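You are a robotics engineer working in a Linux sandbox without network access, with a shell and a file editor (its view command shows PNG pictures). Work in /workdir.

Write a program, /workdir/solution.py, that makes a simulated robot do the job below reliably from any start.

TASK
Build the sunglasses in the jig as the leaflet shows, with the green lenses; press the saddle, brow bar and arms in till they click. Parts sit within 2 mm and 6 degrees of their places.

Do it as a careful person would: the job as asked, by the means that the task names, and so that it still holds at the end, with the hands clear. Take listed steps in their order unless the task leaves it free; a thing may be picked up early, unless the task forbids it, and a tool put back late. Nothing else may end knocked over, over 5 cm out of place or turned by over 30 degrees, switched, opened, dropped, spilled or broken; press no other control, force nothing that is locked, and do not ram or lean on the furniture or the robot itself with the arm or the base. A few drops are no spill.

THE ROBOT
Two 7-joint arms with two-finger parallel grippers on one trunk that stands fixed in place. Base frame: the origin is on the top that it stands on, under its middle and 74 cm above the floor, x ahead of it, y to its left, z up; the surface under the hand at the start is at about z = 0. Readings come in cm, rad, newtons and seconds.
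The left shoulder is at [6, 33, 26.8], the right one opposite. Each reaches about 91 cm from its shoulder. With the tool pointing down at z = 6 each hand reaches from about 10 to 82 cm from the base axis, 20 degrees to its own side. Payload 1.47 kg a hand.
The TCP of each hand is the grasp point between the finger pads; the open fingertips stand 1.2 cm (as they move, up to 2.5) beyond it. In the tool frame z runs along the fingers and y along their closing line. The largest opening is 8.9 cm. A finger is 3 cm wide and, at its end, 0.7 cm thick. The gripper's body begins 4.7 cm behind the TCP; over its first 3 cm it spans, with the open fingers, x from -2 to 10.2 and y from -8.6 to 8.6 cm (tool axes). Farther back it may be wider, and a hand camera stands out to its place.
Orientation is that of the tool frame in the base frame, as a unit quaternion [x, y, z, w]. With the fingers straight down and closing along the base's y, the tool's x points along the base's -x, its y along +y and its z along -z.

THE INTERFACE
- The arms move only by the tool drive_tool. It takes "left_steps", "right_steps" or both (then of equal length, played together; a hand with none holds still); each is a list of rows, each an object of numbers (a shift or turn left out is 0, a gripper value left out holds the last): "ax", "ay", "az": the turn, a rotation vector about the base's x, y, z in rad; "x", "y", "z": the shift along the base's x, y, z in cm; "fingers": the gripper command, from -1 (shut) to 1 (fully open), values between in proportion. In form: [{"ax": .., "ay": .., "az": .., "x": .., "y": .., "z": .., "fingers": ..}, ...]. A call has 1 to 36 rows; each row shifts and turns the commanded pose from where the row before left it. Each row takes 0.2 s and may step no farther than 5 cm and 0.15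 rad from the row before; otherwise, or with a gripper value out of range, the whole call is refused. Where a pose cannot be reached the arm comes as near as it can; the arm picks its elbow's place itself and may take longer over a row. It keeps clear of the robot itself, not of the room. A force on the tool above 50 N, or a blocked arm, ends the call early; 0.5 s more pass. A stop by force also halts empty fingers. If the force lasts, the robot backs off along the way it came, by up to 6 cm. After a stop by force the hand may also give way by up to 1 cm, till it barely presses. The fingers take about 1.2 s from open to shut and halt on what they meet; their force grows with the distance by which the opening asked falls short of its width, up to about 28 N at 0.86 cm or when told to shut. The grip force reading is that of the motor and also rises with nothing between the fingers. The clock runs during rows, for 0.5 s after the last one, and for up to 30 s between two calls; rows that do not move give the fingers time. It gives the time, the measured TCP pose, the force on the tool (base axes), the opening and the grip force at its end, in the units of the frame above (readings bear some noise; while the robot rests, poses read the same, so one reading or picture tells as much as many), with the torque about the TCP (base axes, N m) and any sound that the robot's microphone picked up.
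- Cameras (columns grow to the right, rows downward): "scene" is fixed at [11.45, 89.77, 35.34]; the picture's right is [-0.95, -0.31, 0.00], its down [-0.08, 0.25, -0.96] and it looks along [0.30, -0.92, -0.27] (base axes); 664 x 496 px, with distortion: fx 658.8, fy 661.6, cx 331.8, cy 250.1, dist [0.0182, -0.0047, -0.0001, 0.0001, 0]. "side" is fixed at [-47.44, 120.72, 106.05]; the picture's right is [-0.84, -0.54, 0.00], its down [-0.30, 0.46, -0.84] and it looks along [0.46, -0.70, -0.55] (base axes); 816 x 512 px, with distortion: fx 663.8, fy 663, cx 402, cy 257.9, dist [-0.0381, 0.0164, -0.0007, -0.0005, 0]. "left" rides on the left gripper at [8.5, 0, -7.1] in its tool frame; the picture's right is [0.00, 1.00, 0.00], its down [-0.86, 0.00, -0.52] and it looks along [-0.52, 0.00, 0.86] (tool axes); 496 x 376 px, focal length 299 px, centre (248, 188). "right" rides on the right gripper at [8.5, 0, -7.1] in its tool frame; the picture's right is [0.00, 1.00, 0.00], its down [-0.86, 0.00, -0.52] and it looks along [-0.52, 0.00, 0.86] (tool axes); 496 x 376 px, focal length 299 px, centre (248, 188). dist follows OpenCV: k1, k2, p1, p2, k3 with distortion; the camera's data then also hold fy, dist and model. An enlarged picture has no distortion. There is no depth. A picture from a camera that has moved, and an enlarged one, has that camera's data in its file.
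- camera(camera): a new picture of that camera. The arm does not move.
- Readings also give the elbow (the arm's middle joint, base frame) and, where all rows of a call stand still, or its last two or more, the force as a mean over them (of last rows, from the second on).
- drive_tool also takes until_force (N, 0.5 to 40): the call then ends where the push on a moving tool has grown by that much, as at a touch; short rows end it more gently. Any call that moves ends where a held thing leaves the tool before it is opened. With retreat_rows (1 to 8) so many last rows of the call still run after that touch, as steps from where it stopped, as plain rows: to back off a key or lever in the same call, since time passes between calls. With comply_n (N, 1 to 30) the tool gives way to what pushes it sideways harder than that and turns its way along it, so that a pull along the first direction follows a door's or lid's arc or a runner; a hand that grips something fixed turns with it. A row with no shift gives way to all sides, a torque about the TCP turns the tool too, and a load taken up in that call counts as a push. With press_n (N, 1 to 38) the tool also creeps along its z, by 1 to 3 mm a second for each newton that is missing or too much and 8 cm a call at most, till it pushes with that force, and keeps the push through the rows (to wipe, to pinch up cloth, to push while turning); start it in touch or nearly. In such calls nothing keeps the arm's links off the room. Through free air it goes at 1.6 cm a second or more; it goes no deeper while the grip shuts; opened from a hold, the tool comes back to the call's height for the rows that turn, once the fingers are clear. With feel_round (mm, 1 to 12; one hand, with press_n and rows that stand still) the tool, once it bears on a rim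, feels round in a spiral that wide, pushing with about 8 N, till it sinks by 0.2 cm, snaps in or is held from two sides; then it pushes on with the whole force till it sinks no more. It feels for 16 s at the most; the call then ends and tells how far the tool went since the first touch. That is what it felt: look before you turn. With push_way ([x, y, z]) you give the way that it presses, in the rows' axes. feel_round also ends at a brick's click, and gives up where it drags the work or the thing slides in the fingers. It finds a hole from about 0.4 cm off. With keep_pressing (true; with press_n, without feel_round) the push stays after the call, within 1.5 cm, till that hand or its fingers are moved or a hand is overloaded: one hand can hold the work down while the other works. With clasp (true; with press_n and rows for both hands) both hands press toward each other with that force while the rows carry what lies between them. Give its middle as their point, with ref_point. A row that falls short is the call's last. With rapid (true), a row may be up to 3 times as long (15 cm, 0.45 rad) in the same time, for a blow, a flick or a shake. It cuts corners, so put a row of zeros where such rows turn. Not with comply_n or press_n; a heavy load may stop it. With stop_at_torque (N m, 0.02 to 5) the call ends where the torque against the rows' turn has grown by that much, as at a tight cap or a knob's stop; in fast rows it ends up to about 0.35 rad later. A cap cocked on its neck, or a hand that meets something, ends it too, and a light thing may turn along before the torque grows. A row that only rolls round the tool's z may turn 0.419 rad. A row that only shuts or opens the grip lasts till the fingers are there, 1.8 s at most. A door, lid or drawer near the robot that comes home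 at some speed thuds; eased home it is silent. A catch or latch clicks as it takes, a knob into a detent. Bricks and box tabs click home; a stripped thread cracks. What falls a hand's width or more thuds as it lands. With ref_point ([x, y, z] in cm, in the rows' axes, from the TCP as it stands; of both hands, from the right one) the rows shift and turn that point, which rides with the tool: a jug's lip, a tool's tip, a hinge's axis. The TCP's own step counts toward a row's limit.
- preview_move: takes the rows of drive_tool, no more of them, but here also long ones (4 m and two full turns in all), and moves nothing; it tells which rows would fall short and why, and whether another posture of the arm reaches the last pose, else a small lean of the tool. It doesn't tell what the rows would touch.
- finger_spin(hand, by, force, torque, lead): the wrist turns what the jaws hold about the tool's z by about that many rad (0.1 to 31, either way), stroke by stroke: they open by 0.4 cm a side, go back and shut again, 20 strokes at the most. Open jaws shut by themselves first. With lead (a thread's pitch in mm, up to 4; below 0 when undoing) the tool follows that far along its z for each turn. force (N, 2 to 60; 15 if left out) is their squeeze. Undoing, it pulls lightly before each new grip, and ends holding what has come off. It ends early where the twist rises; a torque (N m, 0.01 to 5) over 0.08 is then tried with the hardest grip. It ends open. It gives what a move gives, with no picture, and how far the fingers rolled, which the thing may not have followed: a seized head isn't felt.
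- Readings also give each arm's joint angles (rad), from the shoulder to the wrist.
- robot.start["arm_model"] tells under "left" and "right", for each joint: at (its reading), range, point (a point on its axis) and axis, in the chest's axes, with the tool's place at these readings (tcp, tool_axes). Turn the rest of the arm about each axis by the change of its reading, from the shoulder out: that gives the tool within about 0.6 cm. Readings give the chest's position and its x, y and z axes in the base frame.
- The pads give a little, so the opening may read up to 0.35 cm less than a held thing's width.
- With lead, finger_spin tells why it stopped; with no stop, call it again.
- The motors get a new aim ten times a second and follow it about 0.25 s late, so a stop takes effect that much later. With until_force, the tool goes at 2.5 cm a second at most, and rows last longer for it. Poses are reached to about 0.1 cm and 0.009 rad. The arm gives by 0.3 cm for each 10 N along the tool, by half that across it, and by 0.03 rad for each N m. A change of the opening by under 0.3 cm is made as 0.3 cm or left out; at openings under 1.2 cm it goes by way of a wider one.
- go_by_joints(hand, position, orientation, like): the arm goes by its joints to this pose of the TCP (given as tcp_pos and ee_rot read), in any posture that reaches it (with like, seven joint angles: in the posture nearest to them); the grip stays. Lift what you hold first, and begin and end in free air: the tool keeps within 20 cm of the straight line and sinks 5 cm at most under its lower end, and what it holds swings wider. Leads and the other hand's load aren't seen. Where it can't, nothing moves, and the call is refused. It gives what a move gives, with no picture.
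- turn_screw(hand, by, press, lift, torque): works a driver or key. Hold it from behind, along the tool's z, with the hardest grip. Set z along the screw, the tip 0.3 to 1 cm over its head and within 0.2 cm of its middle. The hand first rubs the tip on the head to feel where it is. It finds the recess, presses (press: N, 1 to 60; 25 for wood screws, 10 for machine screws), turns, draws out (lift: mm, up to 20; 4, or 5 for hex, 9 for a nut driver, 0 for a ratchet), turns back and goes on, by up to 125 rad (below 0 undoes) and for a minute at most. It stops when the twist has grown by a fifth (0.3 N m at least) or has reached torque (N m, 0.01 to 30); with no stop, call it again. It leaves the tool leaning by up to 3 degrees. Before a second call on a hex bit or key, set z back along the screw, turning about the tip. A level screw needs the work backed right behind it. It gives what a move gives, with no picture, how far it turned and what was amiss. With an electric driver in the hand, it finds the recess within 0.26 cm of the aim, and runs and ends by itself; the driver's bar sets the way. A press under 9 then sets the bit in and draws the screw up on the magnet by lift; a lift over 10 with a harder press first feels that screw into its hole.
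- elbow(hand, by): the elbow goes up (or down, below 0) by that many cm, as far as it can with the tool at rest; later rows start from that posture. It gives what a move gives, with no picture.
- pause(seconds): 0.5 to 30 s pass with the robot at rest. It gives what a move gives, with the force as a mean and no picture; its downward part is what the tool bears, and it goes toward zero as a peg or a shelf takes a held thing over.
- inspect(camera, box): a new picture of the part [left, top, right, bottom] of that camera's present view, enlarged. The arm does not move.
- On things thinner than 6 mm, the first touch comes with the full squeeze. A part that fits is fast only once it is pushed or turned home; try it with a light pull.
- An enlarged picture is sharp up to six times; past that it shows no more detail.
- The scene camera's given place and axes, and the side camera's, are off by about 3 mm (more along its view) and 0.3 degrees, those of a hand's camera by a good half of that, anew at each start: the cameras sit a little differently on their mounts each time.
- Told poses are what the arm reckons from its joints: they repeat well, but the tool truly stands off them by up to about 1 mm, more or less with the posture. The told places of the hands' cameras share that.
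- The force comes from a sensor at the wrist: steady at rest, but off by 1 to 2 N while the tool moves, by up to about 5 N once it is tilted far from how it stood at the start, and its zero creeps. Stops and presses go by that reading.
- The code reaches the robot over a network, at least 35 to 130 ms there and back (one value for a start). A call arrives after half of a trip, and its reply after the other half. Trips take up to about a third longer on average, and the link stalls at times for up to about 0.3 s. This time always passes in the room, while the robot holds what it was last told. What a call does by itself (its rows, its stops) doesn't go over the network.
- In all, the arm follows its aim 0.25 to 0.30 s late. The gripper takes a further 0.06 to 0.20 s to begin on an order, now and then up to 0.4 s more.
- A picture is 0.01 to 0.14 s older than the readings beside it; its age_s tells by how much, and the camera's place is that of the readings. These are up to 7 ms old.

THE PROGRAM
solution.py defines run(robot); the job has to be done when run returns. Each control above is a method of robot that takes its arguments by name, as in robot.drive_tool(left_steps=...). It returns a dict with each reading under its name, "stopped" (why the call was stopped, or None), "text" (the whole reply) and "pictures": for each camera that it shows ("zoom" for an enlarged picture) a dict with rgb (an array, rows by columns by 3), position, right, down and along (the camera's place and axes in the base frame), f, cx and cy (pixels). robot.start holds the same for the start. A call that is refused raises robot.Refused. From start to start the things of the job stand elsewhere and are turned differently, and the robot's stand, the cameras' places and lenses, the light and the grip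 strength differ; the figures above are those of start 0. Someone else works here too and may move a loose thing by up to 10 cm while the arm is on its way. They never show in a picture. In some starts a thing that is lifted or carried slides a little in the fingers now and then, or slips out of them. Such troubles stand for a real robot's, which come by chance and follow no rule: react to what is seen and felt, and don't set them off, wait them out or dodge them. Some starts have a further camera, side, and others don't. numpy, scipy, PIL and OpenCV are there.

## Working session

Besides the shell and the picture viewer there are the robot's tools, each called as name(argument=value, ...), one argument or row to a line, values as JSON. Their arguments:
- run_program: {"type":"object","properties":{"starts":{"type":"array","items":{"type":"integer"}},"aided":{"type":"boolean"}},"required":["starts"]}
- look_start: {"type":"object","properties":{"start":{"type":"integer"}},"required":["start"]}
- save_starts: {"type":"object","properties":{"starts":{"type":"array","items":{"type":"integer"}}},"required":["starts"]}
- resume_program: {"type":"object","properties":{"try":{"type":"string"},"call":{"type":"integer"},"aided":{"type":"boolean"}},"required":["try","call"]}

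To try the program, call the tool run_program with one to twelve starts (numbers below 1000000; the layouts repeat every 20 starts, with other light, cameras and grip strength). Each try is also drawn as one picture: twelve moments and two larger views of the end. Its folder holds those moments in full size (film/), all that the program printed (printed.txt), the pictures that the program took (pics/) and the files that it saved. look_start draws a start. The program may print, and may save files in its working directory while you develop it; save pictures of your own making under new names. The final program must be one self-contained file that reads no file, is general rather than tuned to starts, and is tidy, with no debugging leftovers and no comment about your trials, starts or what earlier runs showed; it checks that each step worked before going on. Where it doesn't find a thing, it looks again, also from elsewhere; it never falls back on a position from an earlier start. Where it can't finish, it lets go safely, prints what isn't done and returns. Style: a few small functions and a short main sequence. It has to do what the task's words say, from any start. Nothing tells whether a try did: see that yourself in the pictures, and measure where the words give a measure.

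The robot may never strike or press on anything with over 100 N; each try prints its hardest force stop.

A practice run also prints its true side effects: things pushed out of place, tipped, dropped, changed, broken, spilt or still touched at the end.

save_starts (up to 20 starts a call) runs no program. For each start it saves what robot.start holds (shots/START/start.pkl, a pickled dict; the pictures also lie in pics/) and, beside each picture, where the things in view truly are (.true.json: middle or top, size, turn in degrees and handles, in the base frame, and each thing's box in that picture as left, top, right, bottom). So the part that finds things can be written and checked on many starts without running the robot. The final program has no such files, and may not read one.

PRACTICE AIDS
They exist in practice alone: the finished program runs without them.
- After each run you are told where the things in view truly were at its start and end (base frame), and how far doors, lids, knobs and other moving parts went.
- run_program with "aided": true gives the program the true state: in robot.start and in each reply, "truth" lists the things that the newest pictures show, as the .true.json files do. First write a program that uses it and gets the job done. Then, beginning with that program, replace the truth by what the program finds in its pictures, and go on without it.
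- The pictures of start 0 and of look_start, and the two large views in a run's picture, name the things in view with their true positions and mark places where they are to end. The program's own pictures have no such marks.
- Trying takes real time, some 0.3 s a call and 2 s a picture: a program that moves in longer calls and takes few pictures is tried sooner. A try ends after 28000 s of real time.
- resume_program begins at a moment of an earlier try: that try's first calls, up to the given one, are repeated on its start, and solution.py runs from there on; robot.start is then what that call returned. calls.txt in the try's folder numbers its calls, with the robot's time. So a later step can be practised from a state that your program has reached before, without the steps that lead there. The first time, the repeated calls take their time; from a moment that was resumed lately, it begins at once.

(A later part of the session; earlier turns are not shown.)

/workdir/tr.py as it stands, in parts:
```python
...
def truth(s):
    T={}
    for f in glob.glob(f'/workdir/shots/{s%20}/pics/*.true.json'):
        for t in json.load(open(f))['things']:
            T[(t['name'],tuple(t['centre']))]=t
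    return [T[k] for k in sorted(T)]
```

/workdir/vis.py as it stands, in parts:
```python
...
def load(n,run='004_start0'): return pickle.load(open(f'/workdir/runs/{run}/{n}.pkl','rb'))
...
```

```bash
cd /workdir && cat src/g_find.py src/h_grasp.py
```

```text
# ---------------------------------------------------------------- finding things in pictures

ON_TABLE = [1, 1, 0.01, 0.001, 0.001, 0.1]


def find_plate(views, face, size, xs, ys):
    """The pose of a thing that faces the robot, from how a rectangular face of it stands out from the mat."""
    side = np.linspace(-1, 1, 7)
    ring = np.r_[grid(side, (-1, 1), (0,)), grid((-1, 1), side, (0,))]
    inner, outer = (apply(face, ring * [size[0] / 2 + d, size[1] / 2 + d, 0]) for d in (-0.8, 0.8))
    poses = from_twist(grid(np.arange(*xs), np.arange(*ys), (0,), (0,), (0,), np.radians(np.arange(-132, -47, 4))))
    score = np.zeros(len(poses))
    for view in views:
        mat = cv2.GaussianBlur((view.colours["mat"] - 0.5) * ~view.covered(view.hands), (0, 0), 2)
        score += (view.lookup(mat, apply(poses, outer)) - view.lookup(mat, apply(poses, inner))).mean(1)
    if score.max() < 0.3:
        raise Trouble("the jig, a board or the leaflet was not found")
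    return poses[score.argmax()]


def mat_extent(views):
    """How far the mat is seen to reach to the right and ahead: the walls stand no nearer."""
    spots = grid(np.arange(15, 95.0), np.arange(-85, 60.0), (0,)).reshape(80, -1, 3)
    mat = np.max([view.lookup(view.colours["mat"], spots) for view in views], axis=0) > 0.6
    return spots[0, mat.sum(0) > 8, 1].min(), spots[mat.sum(1) > 8, 0, 0].max()


def blobs(view, kind, known):
    """The places of patches in the kind's colour that no known body explains, each with how badly its length suits."""
    mask = (view.colours[kind.colour] > 0.4) & ~view.covered((*view.hands, *known))
    link = np.ones((int((0.5 + 0.3 * kind.shape.radius) * view.scale(view.on_level(view.centre, 2)[0])),) * 2, np.uint8)
    count, labels = cv2.connectedComponents(cv2.dilate(mask.astype(np.uint8), link))
    for label in range(1, count):
        pixels = np.argwhere(mask & (labels == label))[:, ::-1]
        middle, sides, _ = cv2.minAreaRect(view.on_level(pixels, 2)[:, :2].astype(np.float32))
        if len(pixels) > 12:
            yield np.r_[middle, 2], abs(np.log(max(sides) / (1.8 * kind.shape.radius) + 1e-3))


def coverage(views, body, colour, blockers):
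    """The share of the body's visible bulk that shows in its colour."""
    points = apply(body.T, body.shape.points - 0.1 * (body.shape.n1 + body.shape.n2))
    shown = [view.lookup(view.colours[colour], points[None])[0, ~hidden(points, view.T[:3, 3], (*blockers, *view.hands))] for view in views]
    return np.concatenate([*shown, [0]]).mean()


def match_silhouettes(views, kind, place, known):
    """Poses of any orientation near the place whose outlines agree with the coloured patches, best first."""
    shape, rng, patches = kind.shape, np.random.default_rng(0), []
    for view in views:
        scale, near = view.scale(place), np.zeros(view.rgb.shape[:2], np.uint8)
        cv2.circle(near, view.project(place).astype(int), int((shape.radius + 2) * scale), 1, -1)
        mask = ((view.colours[kind.colour] > 0.5) & ~view.covered((*view.hands, *known))).astype(np.uint8) * near
        mask = cv2.morphologyEx(mask, cv2.MORPH_OPEN, np.ones((3, 3), np.uint8))
        if mask.sum() < 0.15 * scale ** 2:
            return []
        border = spread(np.argwhere(mask > cv2.erode(mask, None))[:, ::-1].astype(np.float32), 50)
        patches.append((view, scale, border, cv2.distanceTransform(1 - mask, cv2.DIST_L2, 3) / scale))
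    model, cap = spread(shape.points, 110), 0.3 * shape.radius

    def misfit(poses):
        total = 0
        for view, scale, border, distance in patches:
            uv = view.project(apply(poses, model)).astype(np.float32)
            nearest = ((uv ** 2).sum(2, keepdims=True) - 2 * uv @ border.T).min(1) + (border ** 2).sum(1)
            total += np.minimum(sample(distance, uv), cap).mean(1) + np.minimum(np.sqrt(np.abs(nearest)) / scale, cap).mean(1)
        return total

    across = [np.eye(3) - np.outer(ray, ray) for ray in (view.rays(border.mean(0))[0] for view, _, border, _ in patches)]
    centre = np.linalg.solve(sum(across) + 0.01 * np.eye(3), sum(M @ view.T[:3, 3] for M, view in zip(across, views)) + 0.01 * place)
    middle = shift(*model.mean(0))
    poses = shift(*centre) @ from_twist(np.c_[np.zeros((3000, 3)), Rotation.random(3000, 0).as_rotvec()]) @ inv(middle)
    costs = misfit(poses)
    for step, count in zip(np.geomspace(0.25, 0.03, 12), np.geomspace(60, 12, 12).astype(int)):
        best = poses[np.argsort(costs)[:count]]
        moves = rng.normal(0, step, (1000 // count, 1, 6)) * np.r_[[0.4 * shape.radius] * 3, 0.6 * shape.radius / (shape.sweep + 0.3)]
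        moves[0] = 0
        trials = best @ middle @ from_twist(moves[:, 0])[:, None] @ inv(middle)
        table = misfit(trials.reshape(-1, 4, 4)).reshape(-1, count)
        poses, costs = trials[table.argmin(0), np.arange(count)], table.min(0)
    return list(poses[np.argsort(costs)[:3]])


def best_fit(views, kind, guesses, blockers, give, flip=False):
    """The pose that fits the pictures best, from the guesses and perhaps from them turned round; None if none fits."""
    found, reaches = [(0.5, None)], np.geomspace(0.06 + 0.03 * kind.shape.radius, 0.025, 4)
    for T in guesses:
        for angle in (0, 180) if flip else (0,):
            body = Body(kind.shape, T @ turn("z", angle), give)
            score = support(fit(views, [body], blockers, reaches, [view.slop for view in views]), body)
            if coverage(views, body, kind.colour, blockers) > 0.4:
                found.append((score, body.T))
    return max(found, key=lambda entry: entry[0])[1]


def slip_in_fingers(views, part, tool):
    """The part's pose after the shift and turn between the pads that best puts its colour within its outline."""
    pad, radius = tool @ shift(z=2), part.shape.radius
    steps, swings = np.arange(-1.2, 1.21, 0.12), np.arange(-0.5, 0.5, 0.12 / radius)
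    twists = grid(steps, (0,), steps, (0,), swings - swings[np.abs(swings).argmin()], (0,))
    poses = pad @ from_twist(twists) @ inv(pad) @ part.T
    score = -0.05 * np.linalg.norm(twists * [1, 0, 1, 0, 2, 0], axis=1)
    for view in views:
        eye = view.T[:3, 3]
        points, probes, _, out, contour = part.shape.outline(apply(inv(part.T), eye))
        use = np.flatnonzero(contour & ~hidden(apply(part.T, probes), eye, (part, *view.hands)))
        use = use[::len(use) // 90 + 1]
        if len(use) > 10:
            image = cv2.GaussianBlur(view.colours[part.kind.colour], (0, 0), 0.05 * view.scale(part.T[:3, 3]))
            for side in SIDES:
                score -= side * view.lookup(image, apply(poses, points[use] + 0.1 * side * out[use])).mean(1)
    return poses[score.argmax()]


# ---------------------------------------------------------------- the parts and the ways to hold them

Grasp = collections.namedtuple("Grasp", "T width cost")
Kind = collections.namedtuple("Kind", "shape colour two_faced hover entry presses grasps")


def pinch(axis, width, point, tilt, slide=0.0):
    """The tool pose on a part for fingers that close along its axis, with the tips at the point, slid along their width."""
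    lean = {"x": turn("x", -tilt) @ turn("z", 90), "y": turn("y", tilt), "z": turn("z", tilt) @ turn("x", -90)}[axis]
    return shift(*point) @ lean @ shift(slide) @ DOWN @ shift(z=-finger_reach(width))


def grasps(axis, width, *rows):
    """Each row holds a cost, then what pinch takes; the camera may be on either side."""
    return [Grasp(pinch(axis, width, *row) @ turn("z", flip), width, cost) for cost, *row in rows for flip in (0, 180)]


SIDES = (1, -1)
FRONT_KIND = Kind(
    FRONT, "orange", True, (0, 0, 1.0), 0.15, [],
    grasps("y", 0.69, (0, (0, 0, 2), 0), (0.6, (0, 0, 2.75), 0), *[row for s in SIDES for row in (
        (0.3, (s * 0.9, 0, 2), 0), (0.4, (0, 0, 2.2), s * 25), (1.5, (s * 4.5, 0, 1), 0))])
    + grasps("x", 2.35, *[row for s in SIDES for row in (
        (2, (0, -s * 0.25, 3.2), s * 55, s * 1.35), (2, (0, 0, 2.9), s * 40, s * 0.9), (2, (0, 0, 2.9), s * 25, s * 0.9),
        (2, (0, -s * 0.27, 4), s * 90))])
    + grasps("z", 1.1, *[(2, (s * 7.95, y, 3.25), tilt) for s in SIDES for y, tilt in ((-0.27, 0), (0.6, 180))]))
LENS_KIND = Kind(
    LENS, "green", True, (0, 0, 3.7), 0.15, [],
    grasps("y", 0.22, (0, (0, 0, 2.2), 0), (0.5, (0, 0, 2.9), 0), *[(0.6, (0, 0, 2.5), s * 20) for s in SIDES])
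    + grasps("x", 4.96, *[(0, (0, -s * 0.09, 2.4), s * 90) for s in SIDES])
    + grasps("z", 3.79, *[(0.5, (s * 0.8, -t * 0.09, 1.9), 90 - t * 90) for s in SIDES for t in SIDES]))
SADDLE_KIND = Kind(
    SADDLE, "orange", False, (0, 0.7, 1.0), 0.33, [pinch("x", 0, (0, 0.2, 0.385), 0)],
    grasps("x", 1.02, (0, (0, 0.55, 0.15), 55), (0.3, (0, 0.5, 0.1), 45, 0.7), (0.5, (0, 0.5, -0.05), 30, 1.35), (0.8, (0, 0.45, -0.3), 10, 1.6))
    + grasps("x", 2.58, *[row for s in SIDES for row in (
        (0, (0, 0.65 - s * 0.19, -2.6), s * 90), (0, (0, 0.65 - s * 0.19, -1.95), s * 60, s * 1.35))])
    + grasps("y", 0.52, *[(0, (s * x, 0.65, z), s * tilt, s * slide) for s in SIDES for x, z, tilt, slide in (
        (0.6, -1.5, 100, 1.5), (0.7, -1.5, 125, 1.2), (0.8, -1.35, 150, 0.6), (0.6, -1.6, 75, 1.5))]))
BROW_KIND = Kind(
    BROW, "black", False, (0, 0, 1.3), 0.4, [pinch("y", 0, (x, 0, z), 0) for x, z in ((0, 1.0), (6, 1.15), (-6, 1.15))],
    grasps("y", 0.7, (0, (0, 0, 0.12), 0), *[row for s in SIDES for row in (
        (0.6, (s * 1.8, 0, 0.12), 0), (0.5, (s * 4, 0, 1.05), s * 145, -s * 1.35))])
    + grasps("z", 1.16, *[(0, (s * 4.4, -t * 0.28, 0.58), 90 - t * 90) for s in SIDES for t in SIDES]))
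TEMPLE_KIND = Kind(
    TEMPLE, "black", False, (0, 0, 1.4), 0.38, [pinch("y", 0, (1.2, 0, 0.96), 0)],
    grasps("y", 0.44, (0, (1.2, 0, 0.15), 0), (0.2, (0.3, 0, 0.12), -33, 1.35), (0.9, (1.2, 0, 0.6), 0), (1.5, (3.9, 0, 0), 0),
           (0.5, (6, 0, 0.8), 180))
    + grasps("z", 0.68, *[(0, (x, -t * 0.17, 0.58), 90 - t * 90) for x in (5.5, 7) for t in SIDES]))


class Part:
    """A part of the sunglasses. Its base is what it rests on or is held by, or None while its place is unknown."""

    def __init__(self, name, kind, seat, host):
        self.name, self.kind, self.shape, self.seat, self.host = name, kind, kind.shape, seat, host
        self.base, self.relative, self.clicked, self.done = None, np.eye(4), False, False

    @property
    def T(self):
        return self.base.T @ self.relative if self.base else self.relative

    @property
    def goal(self):
        return self.host.T @ self.seat

    def rest_on(self, base, T):
        self.base, self.relative = base, inv(base.T) @ T if base else T


def tilt_of(tool):
    return np.degrees(np.arccos(np.clip(-tool[2, 2], -1, 1)))


def clearance(tool, width, bodies, limit=0.5):
    """The least distance between the hand at this opening and the bodies, up to the limit."""
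    hand = hand_shape(round(width, 1))
    for body in bodies:
        T = inv(tool) @ body.T
        limit = body.shape.gap(apply(inv(T), hand.points), hand.gap(apply(T, body.shape.points), limit))
    return limit


def headroom(tool, width):
    return apply(tool, hand_shape(round(width, 1)).points)[:, 2].min()


def seat_poses(part, hold):
    """The tool poses for a first look, for a close one, and at the seat."""
    hover = part.goal @ shift(*part.kind.hover) @ inv(hold)
    return shift(z=5.5) @ hover, hover, part.goal @ inv(hold)


def seating_cost(hand, part, hold, width):
    """How awkward it is to seat the part when it is held like this, or None where that cannot be done."""
    poses = seat_poses(part, hold)
    if tilt_of(poses[2]) > 66:
        return None
    obstacles = hand.cell.obstacles(part)
    gap = min(clearance(shift(z=part.kind.entry - 0.05) @ poses[2], w, obstacles) for w in (width, width + 1))
    choice = gap > 0 and choose_posture(hand, poses, hand_balls(width + 1))
    return choice[0] + 3 * max(0.15 - gap, 0) if choice else None


def partners(hand, part, hold, width):
    """The grasps by which the other hand could take the part over and seat it, with their costs."""
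    giver = [Body(hand_shape(round(w, 1)), inv(hold)) for w in (width, width + 0.8)]
    for grasp in part.kind.grasps:
        if tilt_of(part.goal @ grasp.T) < 66:
            gap = min(clearance(grasp.T @ shift(z=-back), grasp.width + 1.3, giver) for back in (0, 2))
            cost = seating_cost(hand.other, part, inv(grasp.T), grasp.width) if gap > 0.15 else None
            if cost is not None:
                opposed = max(0.0, -grasp.T[:3, 2] @ hold[2, :3] - 0.3)
                yield grasp.cost + cost + 4 * (0.5 - gap) + 2 * opposed, grasp


def plan_pick(cell, part):
    """The hand, the grasp and the opening by which to pick the part up."""
    obstacles = cell.obstacles(part)

    def judge(hand, grasp, opening):
        tool = part.T @ grasp.T
        ready, balls = tool @ shift(z=-2), hand_balls(opening)
        gap = min(clearance(T, w, obstacles) for T, w in ((tool, grasp.width), (tool, opening), (ready, opening), (shift(z=2) @ ready, opening)))
        if gap < 0 or headroom(tool, grasp.width) < -0.1 or clearance(tool, opening, [part]) < 0.1:
            return None
        choice = choose_posture(hand, [above(ready, balls), ready, tool], balls)
        if choice is None:
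            return None
        onward = seating_cost(hand, part, inv(grasp.T), grasp.width)
        if onward is None:
            onward = 4 + min([cost for cost, _ in partners(hand, part, inv(grasp.T), grasp.width)], default=20)
        return choice[0] + onward + 4 * max(0.15 - gap, 0), (hand, grasp, opening)

    options = [(grasp.cost + tilt_of(part.T @ grasp.T) / 60 + 1.4 - play - hand.sign * part.T[1, 3] / 40, hand, grasp, grasp.width + play)
               for grasp in part.kind.grasps if tilt_of(part.T @ grasp.T) < 52 for hand in cell.hands for play in (1.4, 0.7)]
    best = cheapest(options, judge)
    if best is None:
        raise Trouble(f"there is no room to grip the {part.name}")
    return best[1]


def plan_hand_over(giver, part):
    """The taker's grasp, and for the giver and the taker each a pose and a posture in which they meet."""
    taker, first = giver.other, inv(part.relative)

    def judge(grasp, meeting):
        held, ready = meeting @ first, meeting @ grasp.T @ shift(z=-9)
        give = choose_posture(giver, [held, held @ shift(z=-7)], present_balls(giver))
        take = give and choose_posture(taker, [ready, meeting @ grasp.T], hand_balls(grasp.width + 1.3),
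                                       arm_balls(giver, give[1], present_balls(giver)))
        return take and (give[0] + take[0], (grasp, held, give[1], ready, take[1]))

    options = []
    for cost, grasp in sorted(partners(giver, part, part.relative, giver.width), key=lambda entry: entry[0])[:4]:
        across = unit(giver.sign * (grasp.T[:3, 2] - first[:3, 2]))
        ahead = unit(np.cross(across, -grasp.T[:3, 2] - first[:3, 2] + 1e-3))
        upright = np.eye(4)
        upright[:3, :3] = ahead, across, np.cross(ahead, across)
        for x, z, *angles in grid((27, 35), (16, 22), (-25, 0, 25), (-40, 0, 40), (-35, 0, 35)):
            meeting = shift(x, 0, z) @ turn("xyz", angles) @ upright @ shift(*-grasp.T[:3, 3])
            options.append((cost + np.abs(angles).sum() / 70 + z / 20, grasp, meeting))
    best = cheapest(options, judge)
```

```bash
cd /workdir; cat vis.py ds.py tr.py mont.py
```

```text
import pickle,glob
for f in sorted(glob.glob('/workdir/src/[a-dg]_*.py')): exec(compile(open(f).read(),f,'exec'))
def load(n,run='004_start0'): return pickle.load(open(f'/workdir/runs/{run}/{n}.pkl','rb'))
def draw(view,bodies,blockers=(),k=2,flip=True):
    im=cv2.resize(view.rgb[...,::-1],None,fx=k,fy=k,interpolation=cv2.INTER_CUBIC)
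    for b in bodies:
        s=Sighting(view,b,(*bodies,*blockers),0.02)
        if not len(s.points): continue
        for uv,n,c in zip(s.uv,s.normal,s.contour):
            t=n[::-1]*[1,-1]; p=(uv+.5)*k-.5
            cv2.line(im,tuple(np.round((p-2*t)*16).astype(int)),tuple(np.round((p+2*t)*16).astype(int)),(0,255,0) if c else (255,255,0),1,cv2.LINE_AA,4)
    return im[::-1,::-1].copy() if flip else im
def sheet(ims,cols,out='/workdir/v/a.png'):
    H=max(i.shape[0] for i in ims); W=max(i.shape[1] for i in ims)
    m=np.zeros(((len(ims)+cols-1)//cols*H,cols*W,3),np.uint8)
    for k,i in enumerate(ims): m[k//cols*H:k//cols*H+i.shape[0],k%cols*W:k%cols*W+i.shape[1]]=i
    cv2.imwrite(out,m)
def tune(make,p,views,bodies,target,cameras=(),blockers=(),sig=0.1,reaches=(0.06,0.04,0.03,0.02,0.02),fixed=()):
    """fit shape parameters p (dict) of make(p) jointly with poses; target: bodies that have this shape"""
    keys=[k for k in p if k not in fixed]; p0=dict(p)
    from scipy.spatial import cKDTree
    for reach in reaches:
        sh=make(p)
        for b in target: b.shape=sh
        alt=[make({**p,k:p[k]+0.004}) for k in keys]
        free=[b for b in (*bodies,*cameras) if b.give is not None]; col={id(b):slice(6*i,6*i+6) for i,b in enumerate(free)}; n0=6*len(free)
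        S=[s for s in (Sighting(v,b,(*getattr(v,'only',bodies),*blockers),reach) for v in views for b in getattr(v,'only',bodies)) if len(s.points)]
        for s in S:
            s.D=None
            if s.body in target:
                eye=apply(inv(s.body.T),s.view.T[:3,3]); D=[]
                o=sh.outline(eye); _,j=cKDTree(o[0]).query(s.points); tg=o[2][j]
                for a in alt:
                    q=a.outline(eye); d,i=cKDTree(np.c_[q[0],q[2]*.5]).query(np.c_[s.points,tg*.5]); dd=q[0][i]-s.points
                    dd-=tg*(dd*tg).sum(1)[:,None]; dd[np.linalg.norm(dd,axis=1)>0.012]=0
                    D.append(dd/0.004)
                s.D=np.array(D); s.base=s.points.copy()
        dp=np.zeros(len(keys))
        for it in range(8):
            H=np.diag(np.concatenate([b.give**-2. for b in free]+[np.full(len(keys),sig**-2.)]))
            g=-H@np.concatenate([to_twist(inv(b.guess)@b.T) for b in free]+[np.array([p[k]-p0[k] for k in keys])+dp])
            for s in S:
                if s.D is not None: s.points=s.base+np.einsum('k,knj->nj',dp,s.D)
                gap,w,slope,cam=s.pull(reach); local=slope@(inv(s.view.T)@s.body.T)[:3,:3]
                J=np.zeros((len(gap),len(g)))
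                if id(s.body) in col: J[:,col[id(s.body)]]=np.c_[local,np.cross(s.points,local)]
                for c in s.view.mount,s.view.slop:
                    if id(c) in col: J[:,col[id(c)]]=-np.c_[slope,np.cross(cam,slope)]
                if s.D is not None: J[:,n0:]=np.einsum('knj,nj->nk',s.D,local)
                w=w/(2+reach*s.scale)**2; H+=J.T@(J*w[:,None]); g+=J.T@(gap*w)
            st=np.linalg.solve(H,g); dp+=st[n0:]
            for b in free: b.T=b.T@from_twist(st[col[id(b)]])
        for k,d in zip(keys,dp): p[k]+=d
    sd=np.sqrt(np.diag(np.linalg.inv(H)))[n0:]
    for b in target: b.shape=make(p)
    print(' '.join(f'{k}={p[k]:.3f}'+('?' if s>0.03 else '') for k,s in zip(keys,sd)))
    return p
np.set_printoptions(precision=3,suppress=True,linewidth=160)
from vis import *
from tr import truth
import os
RUNS=[f'020_start{s}' for s in (42,44,45,47,48,50,51,52,55,56,57,59)]+[f'019_start{s}' for s in (21,23,26)]
def pose(t): return shift(*t['centre'][:2])@turn('z',t['yaw'])
def mk(p,m): return View(p,m,[Body(hand_shape(round(p['wl'],1),False),p['TL']),Body(hand_shape(round(p['wr'],1),False),p['TR'])])
class D:
    def __init__(s,run):
        s.run=run; s.n=int(run.split('start')[1]); s.T={t['name']:t for t in truth(s.n)}; s.all=truth(s.n)
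        f=f'/workdir/v/cal_{run}.pkl'
        s.m={k:Body(None,np.eye(4),[.2]*3+[.003]*3) for k in ('left','right')}
        s.jig=Body(JIG,pose(s.T['frame jig']),[.3,.3,.01,.0005,.0005,.02])
        if os.path.exists(f): s.m['left'].T,s.m['right'].T,s.jig.T=pickle.load(open(f,'rb'))
        else:
            V=[v for k in s.m for v in s.views('jig_'+k,k)]
            fit(V,[s.jig],cameras=list(s.m.values()),reaches=(.3,.15,.08,.04,.03))
            pickle.dump((s.m['left'].T,s.m['right'].T,s.jig.T),open(f,'wb'))
    def views(s,name,side): return [mk(pickle.load(open(f,'rb')),s.m[side]) for f in sorted(glob.glob(f'/workdir/runs/{s.run}/{name}*.pkl'))]
def tw(T):
    v=to_twist(T); return np.r_[v[:3],np.degrees(v[3:])]
if __name__=='__main__':
    for r in RUNS:
        d=D(r); print(r,tw(d.jig.T),tw(d.m['left'].T),tw(d.m['right'].T))
import json,glob
def truth(s):
    T={}
    for f in glob.glob(f'/workdir/shots/{s%20}/pics/*.true.json'):
        for t in json.load(open(f))['things']:
            T[(t['name'],tuple(t['centre']))]=t
    return [T[k] for k in sorted(T)]
import sys,cv2,numpy as np
def mont(out,cols,files,scale=1,flip=False):
    ims=[]
    for f in files:
        im=cv2.imread(f)
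        if flip: im=im[::-1,::-1].copy()
        im=cv2.resize(im,None,fx=scale,fy=scale,interpolation=cv2.INTER_CUBIC if scale>1 else cv2.INTER_AREA)
        cv2.putText(im,f.split('/')[-1][:-4],(4,16),0,0.55,(0,0,255),2); ims.append(im)
    H=max(i.shape[0] for i in ims); W=max(i.shape[1] for i in ims)
    rows=(len(ims)+cols-1)//cols
    m=np.zeros((rows*H,cols*W,3),np.uint8)
    for k,i in enumerate(ims): m[k//cols*H:k//cols*H+i.shape[0],k%cols*W:k%cols*W+i.shape[1]]=i
    cv2.imwrite(out,m)
if __name__=='__main__':
    mont('/workdir/v/a.png',int(sys.argv[1]),sys.argv[4:],float(sys.argv[2]),sys.argv[3]=='f')
```

```bash
cd /workdir && cat xp.py collect.py solution.py; cat t_find.py t_sil.py; ls runs; ls runs/018_start0 | head -30; tail -20 runs/018_start0/printed.txt
```

```text
# experiment base
import pickle,glob,re
for f in sorted(glob.glob('/workdir/src/[a-f]_*.py')): exec(compile(open(f).read(),f,'exec'))
from vis import draw,sheet
np.set_printoptions(precision=3,suppress=True,linewidth=170)
class X:
    def __init__(s,robot):
        s.robot=robot; s.now=dict(robot.start)
        s.now.setdefault('arm_model',pickle.load(open('/workdir/shots/0/start.pkl','rb'))['arm_model'])
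        s.L,s.R=Hand(s,'left'),Hand(s,'right')
        s.L.other,s.R.other=s.R,s.L; s.right_wall=-59.5; s.far_wall=75; s.leaflet=Body(LEAFLET,shift(53.3,.5,0))
        s.R.mount.T=s.R.mount.guess=from_twist(np.array([-0.021,0.062,0.194,0.002,-0.003,0.001]))
        s.L.mount.T=s.L.mount.guess=from_twist(np.array([0.153,-0.179,-0.15,-0.002,0,0.002]))
    def call(s,name,**a):
        s.now=getattr(s.robot,name)(**a)
        extra=[l for l in s.now['text'].split('\n') if not re.match(r'(left|right|chest|time|hardest|stops so)',l)]
        if extra: print('   >>',' | '.join(extra)[:230])
        return s.now
    def go(s,h,T,then=()): travel(h,T,then=then)
    def keep(s,v,name,h=None):
        d=dict(rgb=v.rgb,f=v.f,cx=v.centre[0]+.5,cy=v.centre[1]+.5,position=v.told[:3,3],right=v.told[:3,0],down=v.told[:3,1],along=v.told[:3,2],TL=s.L.T,TR=s.R.T,wl=s.L.width,wr=s.R.width)
        pickle.dump(d,open(name+'.pkl','wb')); cv2.imwrite(name+'.png',v.rgb[...,::-1]); return v
def around(p,r): return np.array(p)+r*np.r_[np.eye(3),-np.eye(3)]
def grasp(x,z,w,lean=0,flip=False):
    "fingers closing along the part's y; tip middle at (x,0,z)"
    return shift(x,0,z)@turn('y',lean)@turn('z',180 if flip else 0)@DOWN@shift(0,0,-finger_reach(w))
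JT=shift(35.92,.49,0)@turn('z',-90)
def fingers(h): return Body(Shape(finger_prisms(h.width),.3),h.T)
def tw(T):
    v=to_twist(T); return np.r_[v[:3],np.degrees(v[3:])]
def descend(x,h,goal,step=.1,limit=6,base=None):
    "small steps, print force"
    f0=h.rest().copy()
    while True:
        d=goal[:3,3]-h.aim[:3,3]; n=np.linalg.norm(d)
        if n<1e-3: return
        h.drive([shift(*d*min(1,step/n))@h.aim]*1+[shift(*d*min(1,step/n))@h.aim]*2)
        print('  z %.2f'%h.T[2,3],'err',tw(inv(shift(*h.aim[:3,3]))@h.T@inv(shift(*-h.aim[:3,3])@h.aim)),'F',h.force-f0,x.now[h.side+'_wrist_torque'])
        if np.linalg.norm(h.force-f0)>limit: return
FT=JT@shift(0,-6,1.82)
def hover(x,h,shape,G,seat,up,name,back=0,others=(),pts=None,rounds=2,m=(3,1.5),give=(.3,.1,.3,.02,.05,.02)):
    "seat: pose in the frame's axes"
    for k in range(rounds):
        J=Body(JIG,JT,[.05]*3+[.003]*3); F=Body(FRONT,FT,[.05]*3+[.003]*3)
        H=Body(shape,h.T@inv(G),give)
        P=np.r_[apply(H.T,shape.hull if pts is None else pts),apply(FT@seat,shape.hull if pts is None else pts)]
        V=[h.zoom(P,m[0]),h.other.zoom(P,m[1])]
        for i,v in enumerate(V): v.slop.give=np.array([.05]*3+[.002]*3); x.keep(v,f'{name}_{k}_{i}')
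        bl=[fingers(h),fingers(h.other)]+[Body(s,FT@T) for s,T in others]
        fit(V,[H],bl+[J,F],reaches=(.2,.1))
        fit(V,[H,J,F],bl,cameras=[v.slop for v in V],reaches=(.06,.04,.025))
        sheet([draw(v,[H,J,F],bl,k=1.5) for v in V],2,f'{name}.png')
        want=F.T@shift(y=back,z=up)@seat; print(name,'off',tw(inv(want)@H.T),'inhand',tw(inv(H.T)@h.T@inv(G)),'frame',tw(inv(FT)@F.T))
        goal=want@inv(H.T)@h.T
        if k<rounds-1: h.move(goal)
    return goal
def settle(h,goal,n=6):
    for k in range(n):
        e=tw(inv(goal)@h.T); print('  settle',e)
        if np.abs(e[:2]).max()<.025 and np.abs(e[3:]).max()<.1: break
        aim=goal@from_twist(to_twist(inv(h.T)@h.aim)*.5) if k else goal
        h.drive([aim@shift(z=-.3)@turn('xyz',[1,1,1]),aim,aim])
LENS.clear=False
LSEAT=[shift(3.425,0,.39),turn('z',180)@shift(3.425,0,.39)]
def support(S,body,reach=.015):
    w=[s.pull(reach)[1][s.contour] for s in S if s.body is body]
    return np.concatenate(w).mean()
PL=shift(38,28,28)@turn('z',270)@DOWN; PR=shift(38,-28,28)@turn('z',-90)@DOWN
SG=shift(0,.55,.15)@turn('x',-55)@turn('z',90)@DOWN@shift(0,0,-finger_reach(.9))
SSEAT=shift(0,0,3.41)
import sys; sys.path.insert(0,'/workdir')
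from xp import *
from tr import truth
def layout(robot):
    import os; return int(os.getcwd().split('start')[-1])%20
def run(robot):
    x=X(robot); L,R=x.L,x.R; s=layout(robot)
    for h in L,R: h.mount.T=h.mount.guess=np.eye(4)
    T={t['name']:t for t in truth(s)}; c=lambda n:np.array(T[n]['centre'])
    j=c('frame jig'); x.right_wall=j[1]-60; x.far_wall=j[0]+39
    x.leaflet=Body(LEAFLET,shift(*c('sunglasses leaflet')[:2])@turn('z',T['sunglasses leaflet']['yaw']+90)@shift(-9.65))
    pickle.dump(dict(layout=s),open('info.pkl','wb')); bad=[]
    park={h:viewpoint([36,y,0],51,0,72) for h,y in ((L,22),(R,-20))}
    for h in L,R: x.go(h,park[h])
    for h in L,R: x.keep(h.picture(),'survey_'+h.side)
    def look(h,name,p,r,views,d=21):
        for k,hds in enumerate(views):
            for hd,pt in hds:
                try: x.go(h,viewpoint(p,d,hd,pt,8))
                except Trouble: continue
                x.keep(h.zoom(around(p,r),.5),f'{name}{k}'); break
            else: bad.append(name+str(k))
    for h,sg in (L,-1),(R,1):
        look(h,'jig_'+h.side,j,12,[[(0,60),(0,70)],[(sg*90,55),(sg*90,65)],[(180,60),(180,70),(sg*150,70)]],27)
        two=[[(0,60),(0,70),(20,75)],[(sg*90,55),(sg*90,65),(-sg*90,60)]]
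        look(h,'board_'+h.side,c(h.side+' sunglasses parts board'),14,two,32)
        if h is L:
            look(h,'front',c('frame front'),8,two); look(h,'saddle',c('nose saddle'),2.5,two)
        else:
            for i,t in enumerate([t for t in truth(s) if t['name']=='green lens']): look(h,f'lens{i}_',t['centre'],3,[[(180,45),(180,55),(150,55)]])
        x.go(h,park[h])
    print(s,bad)
import sys; sys.path.insert(0,'/workdir')
from xp import *
def run(robot):
    x=X(robot); L,R=x.L,x.R
    x.right_wall=5.5-60; x.far_wall=70; x.leaflet=Body(LEAFLET,shift(48,8.3))
    T=viewpoint([28.3,-24.6,2.1],32,0,60,8); c,q=choose_posture(R,T); print('from',R.joints,'to',q,next(routes(R,q)))
    s=np.linspace(0,1,8)[:,None]; Q=R.joints+s*(q-R.joints); print(room_gap(R,Q))
    try: x.go(R,T)
    except Trouble as e: print(e)
    print(R.joints,x.now['right_elbow'],tw(R.T)); C,r=balls(R,R.joints); print(np.c_[C[0],r][:10])
    for n in 'scene','side','left':
        try: cv2.imwrite(n+'.png',robot.camera(camera=n)['pictures'][n]['rgb'][...,::-1])
        except Exception as e: print(e)
from ds import *
import vis,time,types
class Trouble(Exception): pass
vis.Trouble=Trouble
import glob
for r in RUNS+[f'019_start{s}' for s in (20,22,24,25,27,28,29)]:
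    n=int(r.split('start')[1]); T={t['name']:t for t in truth(n)}
    V=[mk(pickle.load(open(f'runs/{r}/survey_{k}.pkl','rb')),Body(None,np.eye(4))) for k in ('left','right')]
    t=time.time()
    J=Body(JIG,find_plate(V,shift(z=1.4),(20,17),(18,48),(-14,20)),ON_TABLE); x,y=J.T[:2,3]
    L=Body(LEFT_BOARD,find_plate(V,shift(z=1.2),(25,25),(x-14,x+15),(y+18,y+44)),ON_TABLE)
    R=Body(RIGHT_BOARD,find_plate(V,shift(z=1.2),(25,25),(x-14,x+15),(y-44,y-18)),ON_TABLE)
    F=find_plate(V,shift(0,9.65,13.25)@turn('x',53.9),(42,32.8),(x+8,x+28),(y-14,y+15))
    S=fit(V,[J,L,R],reaches=(.6,.3,.15,.08))
    e=lambda b,n:tw(inv(pose(T[n]))@b)[[0,1,5]].round(1)
    print(n%20,e(J.T,'frame jig'),e(L.T,'left sunglasses parts board'),e(R.T,'right sunglasses parts board'),e(F@shift(0,9.65),'sunglasses leaflet'),np.array(mat_extent(V))-[y,x],np.round([support(S,b) for b in (J,L,R)],2),'%.1fs'%(time.time()-t))
    for nm,sh in ('frame front',FRONT),('nose saddle',SADDLE):
        K=types.SimpleNamespace(shape=sh,colour='orange')
        B=sorted([b for v in V for b in blobs(v,K,[Body(LEAFLET,F@turn('z',90))])],key=lambda b:b[1])
        print('     ',nm,[(round(float(np.linalg.norm(b[0][:2]-T[nm]['centre'][:2])),1),round(float(b[1]),2)) for b in B[:4]])
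from ds import *
import vis,time,types,sys
rng=np.random.default_rng(1); ims=[]
nm,sh,pic={'f':('frame front',FRONT,'front'),'s':('nose saddle',SADDLE,'saddle')}[sys.argv[1]]
K=types.SimpleNamespace(shape=sh,colour='orange',two_faced=True)
for r in RUNS:
    d=D(r); V=d.views(pic,'left')
    if len(V)<2: continue
    bl=[d.jig,Body(LEFT_BOARD,pose(d.T['left sunglasses parts board']))]; fit(d.views('board_left','left'),[Body(LEFT_BOARD,bl[1].T,ON_TABLE)])
    bl.append(Body(BROW,bl[1].T@shift(0,.5,2.6)))
    t=time.time(); c=np.array(d.T[nm]['centre']); p=np.r_[c[:2]+rng.normal(0,.1*sh.radius,2),2]
    G=match_silhouettes(V,K,p,[]); t1=time.time()-t
    sc=[best_fit(V,types.SimpleNamespace(shape=sh,two_faced=False),[g@turn('z',f)],bl,[.5]*3+[.2]*3,(.3,.15,.08,.04,.025) if sh is FRONT else (.12,.06,.03,.02))[0] for g in G for f in (0,180)]
    s,b=best_fit(V,K,G,bl,[.5]*3+[.2]*3,(.3,.15,.08,.04,.025) if sh is FRONT else (.12,.06,.03,.02))
    B=sorted([q for v in d.views('board_left','left')[:1] for q in blobs(v,K,[])],key=lambda b:b[1])
    print(d.n%20,'%.1fs %.1fs'%(t1,time.time()-t),np.round(sc,2),'cov %.2f'%coverage(V,b,'orange',bl),(apply(b.T,sh.middle)-c).round(2),'tilt %.0f/%d'%(np.degrees(np.arccos(b.T[2,2])),d.T[nm]['tilt']),'low %.2f'%apply(b.T,sh.points)[:,2].min(),[(round(float(np.linalg.norm(b[0][:2]-c[:2])),1),round(float(b[1]),2)) for b in B[:2]])
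    ims+=[cv2.resize(draw(v,[b],bl,k=1),None,fx=.62,fy=.62,interpolation=cv2.INTER_AREA) for v in V]
sheet(ims,6,f'v/{sys.argv[1]}.png')
002_start0
003_start0
004_start0
005_start0
006_start0
007_start0
008_start0
009_start0
010_start0
011_start0
012_start0
013_start0
014_start0
015_start0
016_start0
017_start0
018_start0
019_start20
019_start21
019_start22
019_start23
019_start24
019_start25
019_start26
019_start27
019_start28
019_start29
020_start42
020_start44
020_start45
020_start47
020_start48
020_start50
020_start51
020_start52
020_start55
020_start56
020_start57
020_start59
021_start45
A0-20.pkl
A0-20.png
A0-90.pkl
A0-90.png
A1-20.pkl
A1-20.png
A1-90.pkl
A1-90.png
arm0.png
arm0_0_0.pkl
arm0_0_0.png
arm0_0_1.pkl
arm0_0_1.png
arm1.png
arm1_0_0.pkl
arm1_0_0.png
arm1_0_1.pkl
arm1_0_1.png
calls.txt
film
film.png
in0.pkl
in0.png
in1.pkl
in1.png
out0.pkl
out0.png
out1.pkl
out1.png
pics
9.13 [-7.8 10.7 29.6] 268.0
9.14 [-10.3   9.7  29.4] 273.8
arm [ 26.796 -30.62    3.529  -3.524  -0.035   2.018]
width 0.44 [-0.6  1.3  3.8]
245
arm0 off [ 0.014 -0.04  -0.105  1.135  0.577 -0.292] inhand [ 0.012 -0.     0.133 -1.061 -0.717  0.182] frame [-0.018  0.011 -0.004 -0.025 -0.073 -0.003]
   >> the right tool went since the first touch: [0.0, -0.04, -0.09] | heard: snap | stopped in row 3 (right hand): it sank and bears again, or is held from two sides; the commanded pose is now the measured one
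[-0.5  0.2  1.2] 306.3
8.95 [-7.5 -8.6 29.4] 313.4
arm [ 26.98  -36.962   3.558  -3.736   0.04    2.21 ]
width 0.44 [-0.7  2.5  4.7]
245
arm1 off [-0.041 -0.022 -0.075  1.358  0.608 -0.313] inhand [ 0.002  0.018  0.096 -1.611 -0.401  0.08 ] frame [-0.012  0.01  -0.006 -0.019  0.025  0.   ]
   >> the right tool went since the first touch: [-0.09, -0.03, -0.1] | heard: snap | stopped in row 3 (right hand): it sank and bears again, or is held from two sides; the commanded pose is now the measured one
[-0.7 -0.2  1.6] 352.9
8.94 [-6.9 -9.2 30.1] 359.7
```

View /workdir/start0/pics/000_side.png

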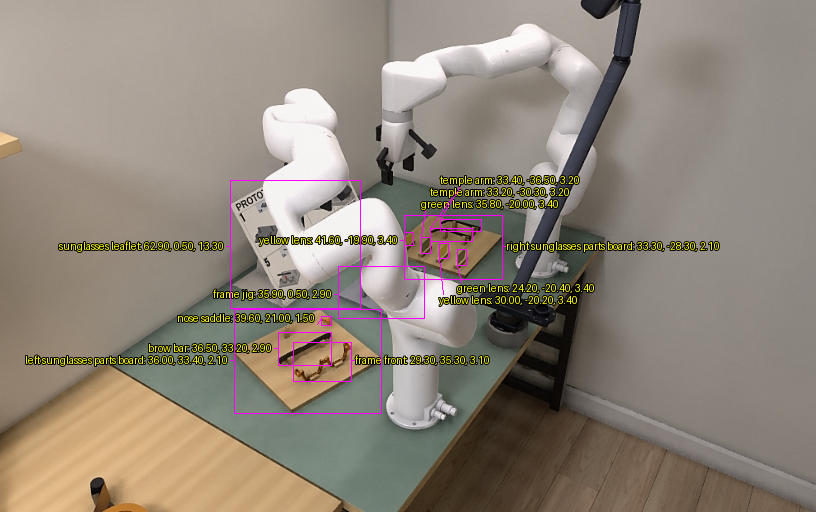

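```bash
cd /workdir && python -c "
from tr import truth
for t in truth(0): print({k:v for k,v in t.items() if k!='box'})
import pickle
s=pickle.load(open('shots/0/start.pkl','rb')); print(s.keys()); print(s['text'][:1500])
"; tail -30 runs/018_start0/calls.txt | cut -c1-300
```

```text
{'name': 'brow bar', 'centre': [36.5, 33.2, 2.9], 'size': [14.6, 0.7, 1.9], 'yaw': -106.0, 'tilt': 0, 'foot_top_z': [1.9, 3.8]}
{'name': 'frame front', 'centre': [29.3, 35.3, 3.1], 'size': [14.6, 1.8, 3.8], 'yaw': -106.0, 'tilt': 0, 'foot_top_z': [1.2, 5.0]}
{'name': 'frame jig', 'centre': [35.9, 0.5, 2.9], 'size': [20.0, 17.0, 5.8], 'yaw': -90.0, 'tilt': 0, 'foot_top_z': [0.0, 5.8]}
{'name': 'green lens', 'centre': [24.2, -20.4, 3.4], 'size': [5.0, 0.2, 3.8], 'yaw': -88.0, 'tilt': 1, 'foot_top_z': [1.5, 5.3]}
{'name': 'green lens', 'centre': [35.8, -20.0, 3.4], 'size': [5.0, 0.2, 3.8], 'yaw': -88.0, 'tilt': 1, 'foot_top_z': [1.5, 5.3]}
{'name': 'left sunglasses parts board', 'centre': [36.0, 33.4, 2.1], 'size': [25.0, 25.0, 4.1], 'yaw': -106.0, 'tilt': 0, 'foot_top_z': [0.0, 4.1]}
{'name': 'nose saddle', 'centre': [39.6, 21.0, 1.5], 'size': [2.6, 1.2, 2.7], 'yaw': -125.0, 'tilt': 72, 'foot_top_z': [0.5, 2.5]}
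{'name': 'right sunglasses parts board', 'centre': [33.3, -28.3, 2.1], 'size': [25.0, 25.0, 4.2], 'yaw': -88.0, 'tilt': 0, 'foot_top_z': [0.0, 4.2]}
{'name': 'sunglasses leaflet', 'centre': [62.9, 0.5, 13.3], 'size': [42.0, 19.3, 26.5], 'yaw': -90.0, 'tilt': 0, 'foot_top_z': [0.0, 26.5]}
{'name': 'temple arm', 'centre': [33.2, -30.3, 3.2], 'size': [0.4, 13.6, 2.8], 'yaw': -88.0, 'tilt': 0, 'foot_top_z': [1.8, 4.6]}
{'name': 'temple arm', 'centre': [33.4, -36.5, 3.2], 'size': [0.4, 13.6, 2.8], 'yaw': -88.0, 'tilt': 0, 'foot_top_z': [1.8, 4.6]}
{'name': 'yellow lens', 'centre': [30.0, -20.2, 3.4], 'size': [5.0, 0.2, 3.8], 'yaw': -88.0, 'tilt': 1, 'foot_top_z': [1.5, 5.3]}
{'name': 'yellow lens', 'centre': [41.6, -19.9, 3.4], 'size': [5.0, 0.2, 3.8], 'yaw': -88.0, 'tilt': 1, 'foot_top_z': [1.5, 5.3]}
dict_keys(['stopped', 'text', 'time', 'left_tcp_pos', 'left_ee_rot', 'left_ft_force', 'left_wrist_torque', 'left_width', 'left_grasp_force', 'left_joint angles', 'left_elbow', 'right_tcp_pos', 'right_ee_rot', 'right_ft_force', 'right_wrist_torque', 'right_width', 'right_grasp_force', 'right_joint angles', 'right_elbow', 'chest position', 'chest axes', 'pictures', 'arm_model'])
time: 0.0
left_tcp_pos: [40.75, 22.04, 32.58]
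left_ee_rot: [-0.001, 1.0, 0.0, 0.0]
left_ft_force: [0.0, 0.0, 0.0]
left_wrist_torque: [0.0, 0.0, 0.0]
left_width: 8.87
left_grasp_force: 0.0
left_joint angles: [1.457, -0.675, -0.831, 2.115, -0.48, 1.527, -2.367]
left_elbow: [8.08, 48.89, 51.9]
right_tcp_pos: [38.11, -9.11, 30.82]
right_ee_rot: [0.0, 1.0, 0.0, 0.0]
right_ft_force: [0.0, 0.0, 0.0]
right_wrist_torque: [0.0, 0.0, 0.0]
right_width: 8.87
right_grasp_force: 0.1
right_joint angles: [0.777, -0.271, -0.12, 2.087, -0.033, 1.323, -2.471]
right_elbow: [4.39, -35.4, 56.41]
chest position: [-0.0, -0.0, 26.81]
chest axes: [[1.0, 0.0, 0.0], [0.0, 1.0, 0.0], [0.0, 0.0, 1.0]]
221 314.6 s drive_tool
222 316.7 s drive_tool
223 316.8 s inspect
224 318.8 s go_by_joints
225 320.8 s go_by_joints
226 320.9 s inspect
227 323.4 s go_by_joints
228 323.5 s inspect
229 324.7 s go_by_joints
230 326.6 s drive_tool
231 330.0 s drive_tool
232 331.5 s drive_tool
233 332.6 s drive_tool
234 334.9 s drive_tool
235 337.4 s go_by_joints
236 339.4 s drive_tool
237 341.2 s go_by_joints
238 341.3 s inspect
239 341.4 s inspect
240 342.5 s drive_tool
241 352.9 s drive_tool
242 353.0 s inspect
243 354.1 s drive_tool
244 355.4 s drive_tool
245 356.6 s drive_tool
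246 357.5 s drive_tool
247 359.7 s drive_tool
248 361.0 s drive_tool
249 363.3 s drive_tool
250 363.4 s inspect
```

```bash
cd /workdir && python mont.py 2 1 f runs/018_start0/out1.png runs/018_start0/in1.png runs/020_start55/saddle0.png runs/020_start56/saddle0.png; grep -n "" runs/01[1-8]_start0/printed.txt | cut -c1-220 | grep -i -E "heard|stopped|width" | head -40
```

```text
runs/011_start0/printed.txt:2:width 0.68 [ 0.1 -0.1  0.2]
runs/012_start0/printed.txt:1:width 0.2 [1.2 0.5 0.2]
runs/012_start0/printed.txt:20:width 0.2 [-1.5  0.7  0.2]
runs/013_start0/printed.txt:6:   >> stopped in row 9 (right hand): the force on the tool changed by as much as was asked; the commanded pose now lies on the row's line, as far along as the tool got
runs/013_start0/printed.txt:7:stopped in row 9 (right hand): the force on the tool changed by as much as was asked; the commanded pose now lies on the row's line, as far along as the tool got 7.13 [-0.5 -0.2  0.9]
runs/013_start0/printed.txt:8:saddle width 1.04 [-0.1 -0.2  0.1]
runs/014_start0/printed.txt:4:   >> stopped in row 9 (right hand): the force on the tool changed by as much as was asked; the commanded pose now lies on the row's line, as far along as the tool got
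runs/014_start0/printed.txt:5:stopped in row 9 (right hand): the force on the tool changed by as much as was asked; the commanded pose now lies on the row's line, as far along as the tool got 6.98 [-0.2  0.4  0.7]
runs/014_start0/printed.txt:6:saddle width 1.0 [ 0.1 -0.1  0. ]
runs/015_start0/printed.txt:26:   >> heard: snap
runs/016_start0/printed.txt:2:['stopped', 'text', 'time', 'left_tcp_pos', 'left_ee_rot', 'left_ft_force', 'left_wrist_torque', 'left_width', 'left_grasp_force', 'left_joint angles', 'left_elbow', 'right_tcp_pos', 'right_
runs/016_start0/printed.txt:3:width 0.71 [ 0.1 -0.2  0.2]
runs/017_start0/printed.txt:2:   >> the left tool went since the first touch: [-0.04, 0.04, -0.61] | heard: snap | stopped in row 3 (left hand): it sank and bears again, or is held from two sides; the commanded pose is n
runs/017_start0/printed.txt:6:right_width: 2.01
runs/017_start0/printed.txt:14:heard: snap
runs/017_start0/printed.txt:15:stopped in row 3 (left hand): it sank and bears again, or is held from two sides; the commanded pose is now the measured one
runs/018_start0/printed.txt:4:width 0.44 [-0.6  1.3  3.8]
runs/018_start0/printed.txt:7:   >> the right tool went since the first touch: [0.0, -0.04, -0.09] | heard: snap | stopped in row 3 (right hand): it sank and bears again, or is held from two sides; the commanded pose is 
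runs/018_start0/printed.txt:11:width 0.44 [-0.7  2.5  4.7]
runs/018_start0/printed.txt:14:   >> the right tool went since the first touch: [-0.09, -0.03, -0.1] | heard: snap | stopped in row 3 (right hand): it sank and bears again, or is held from two sides; the commanded pose i
```

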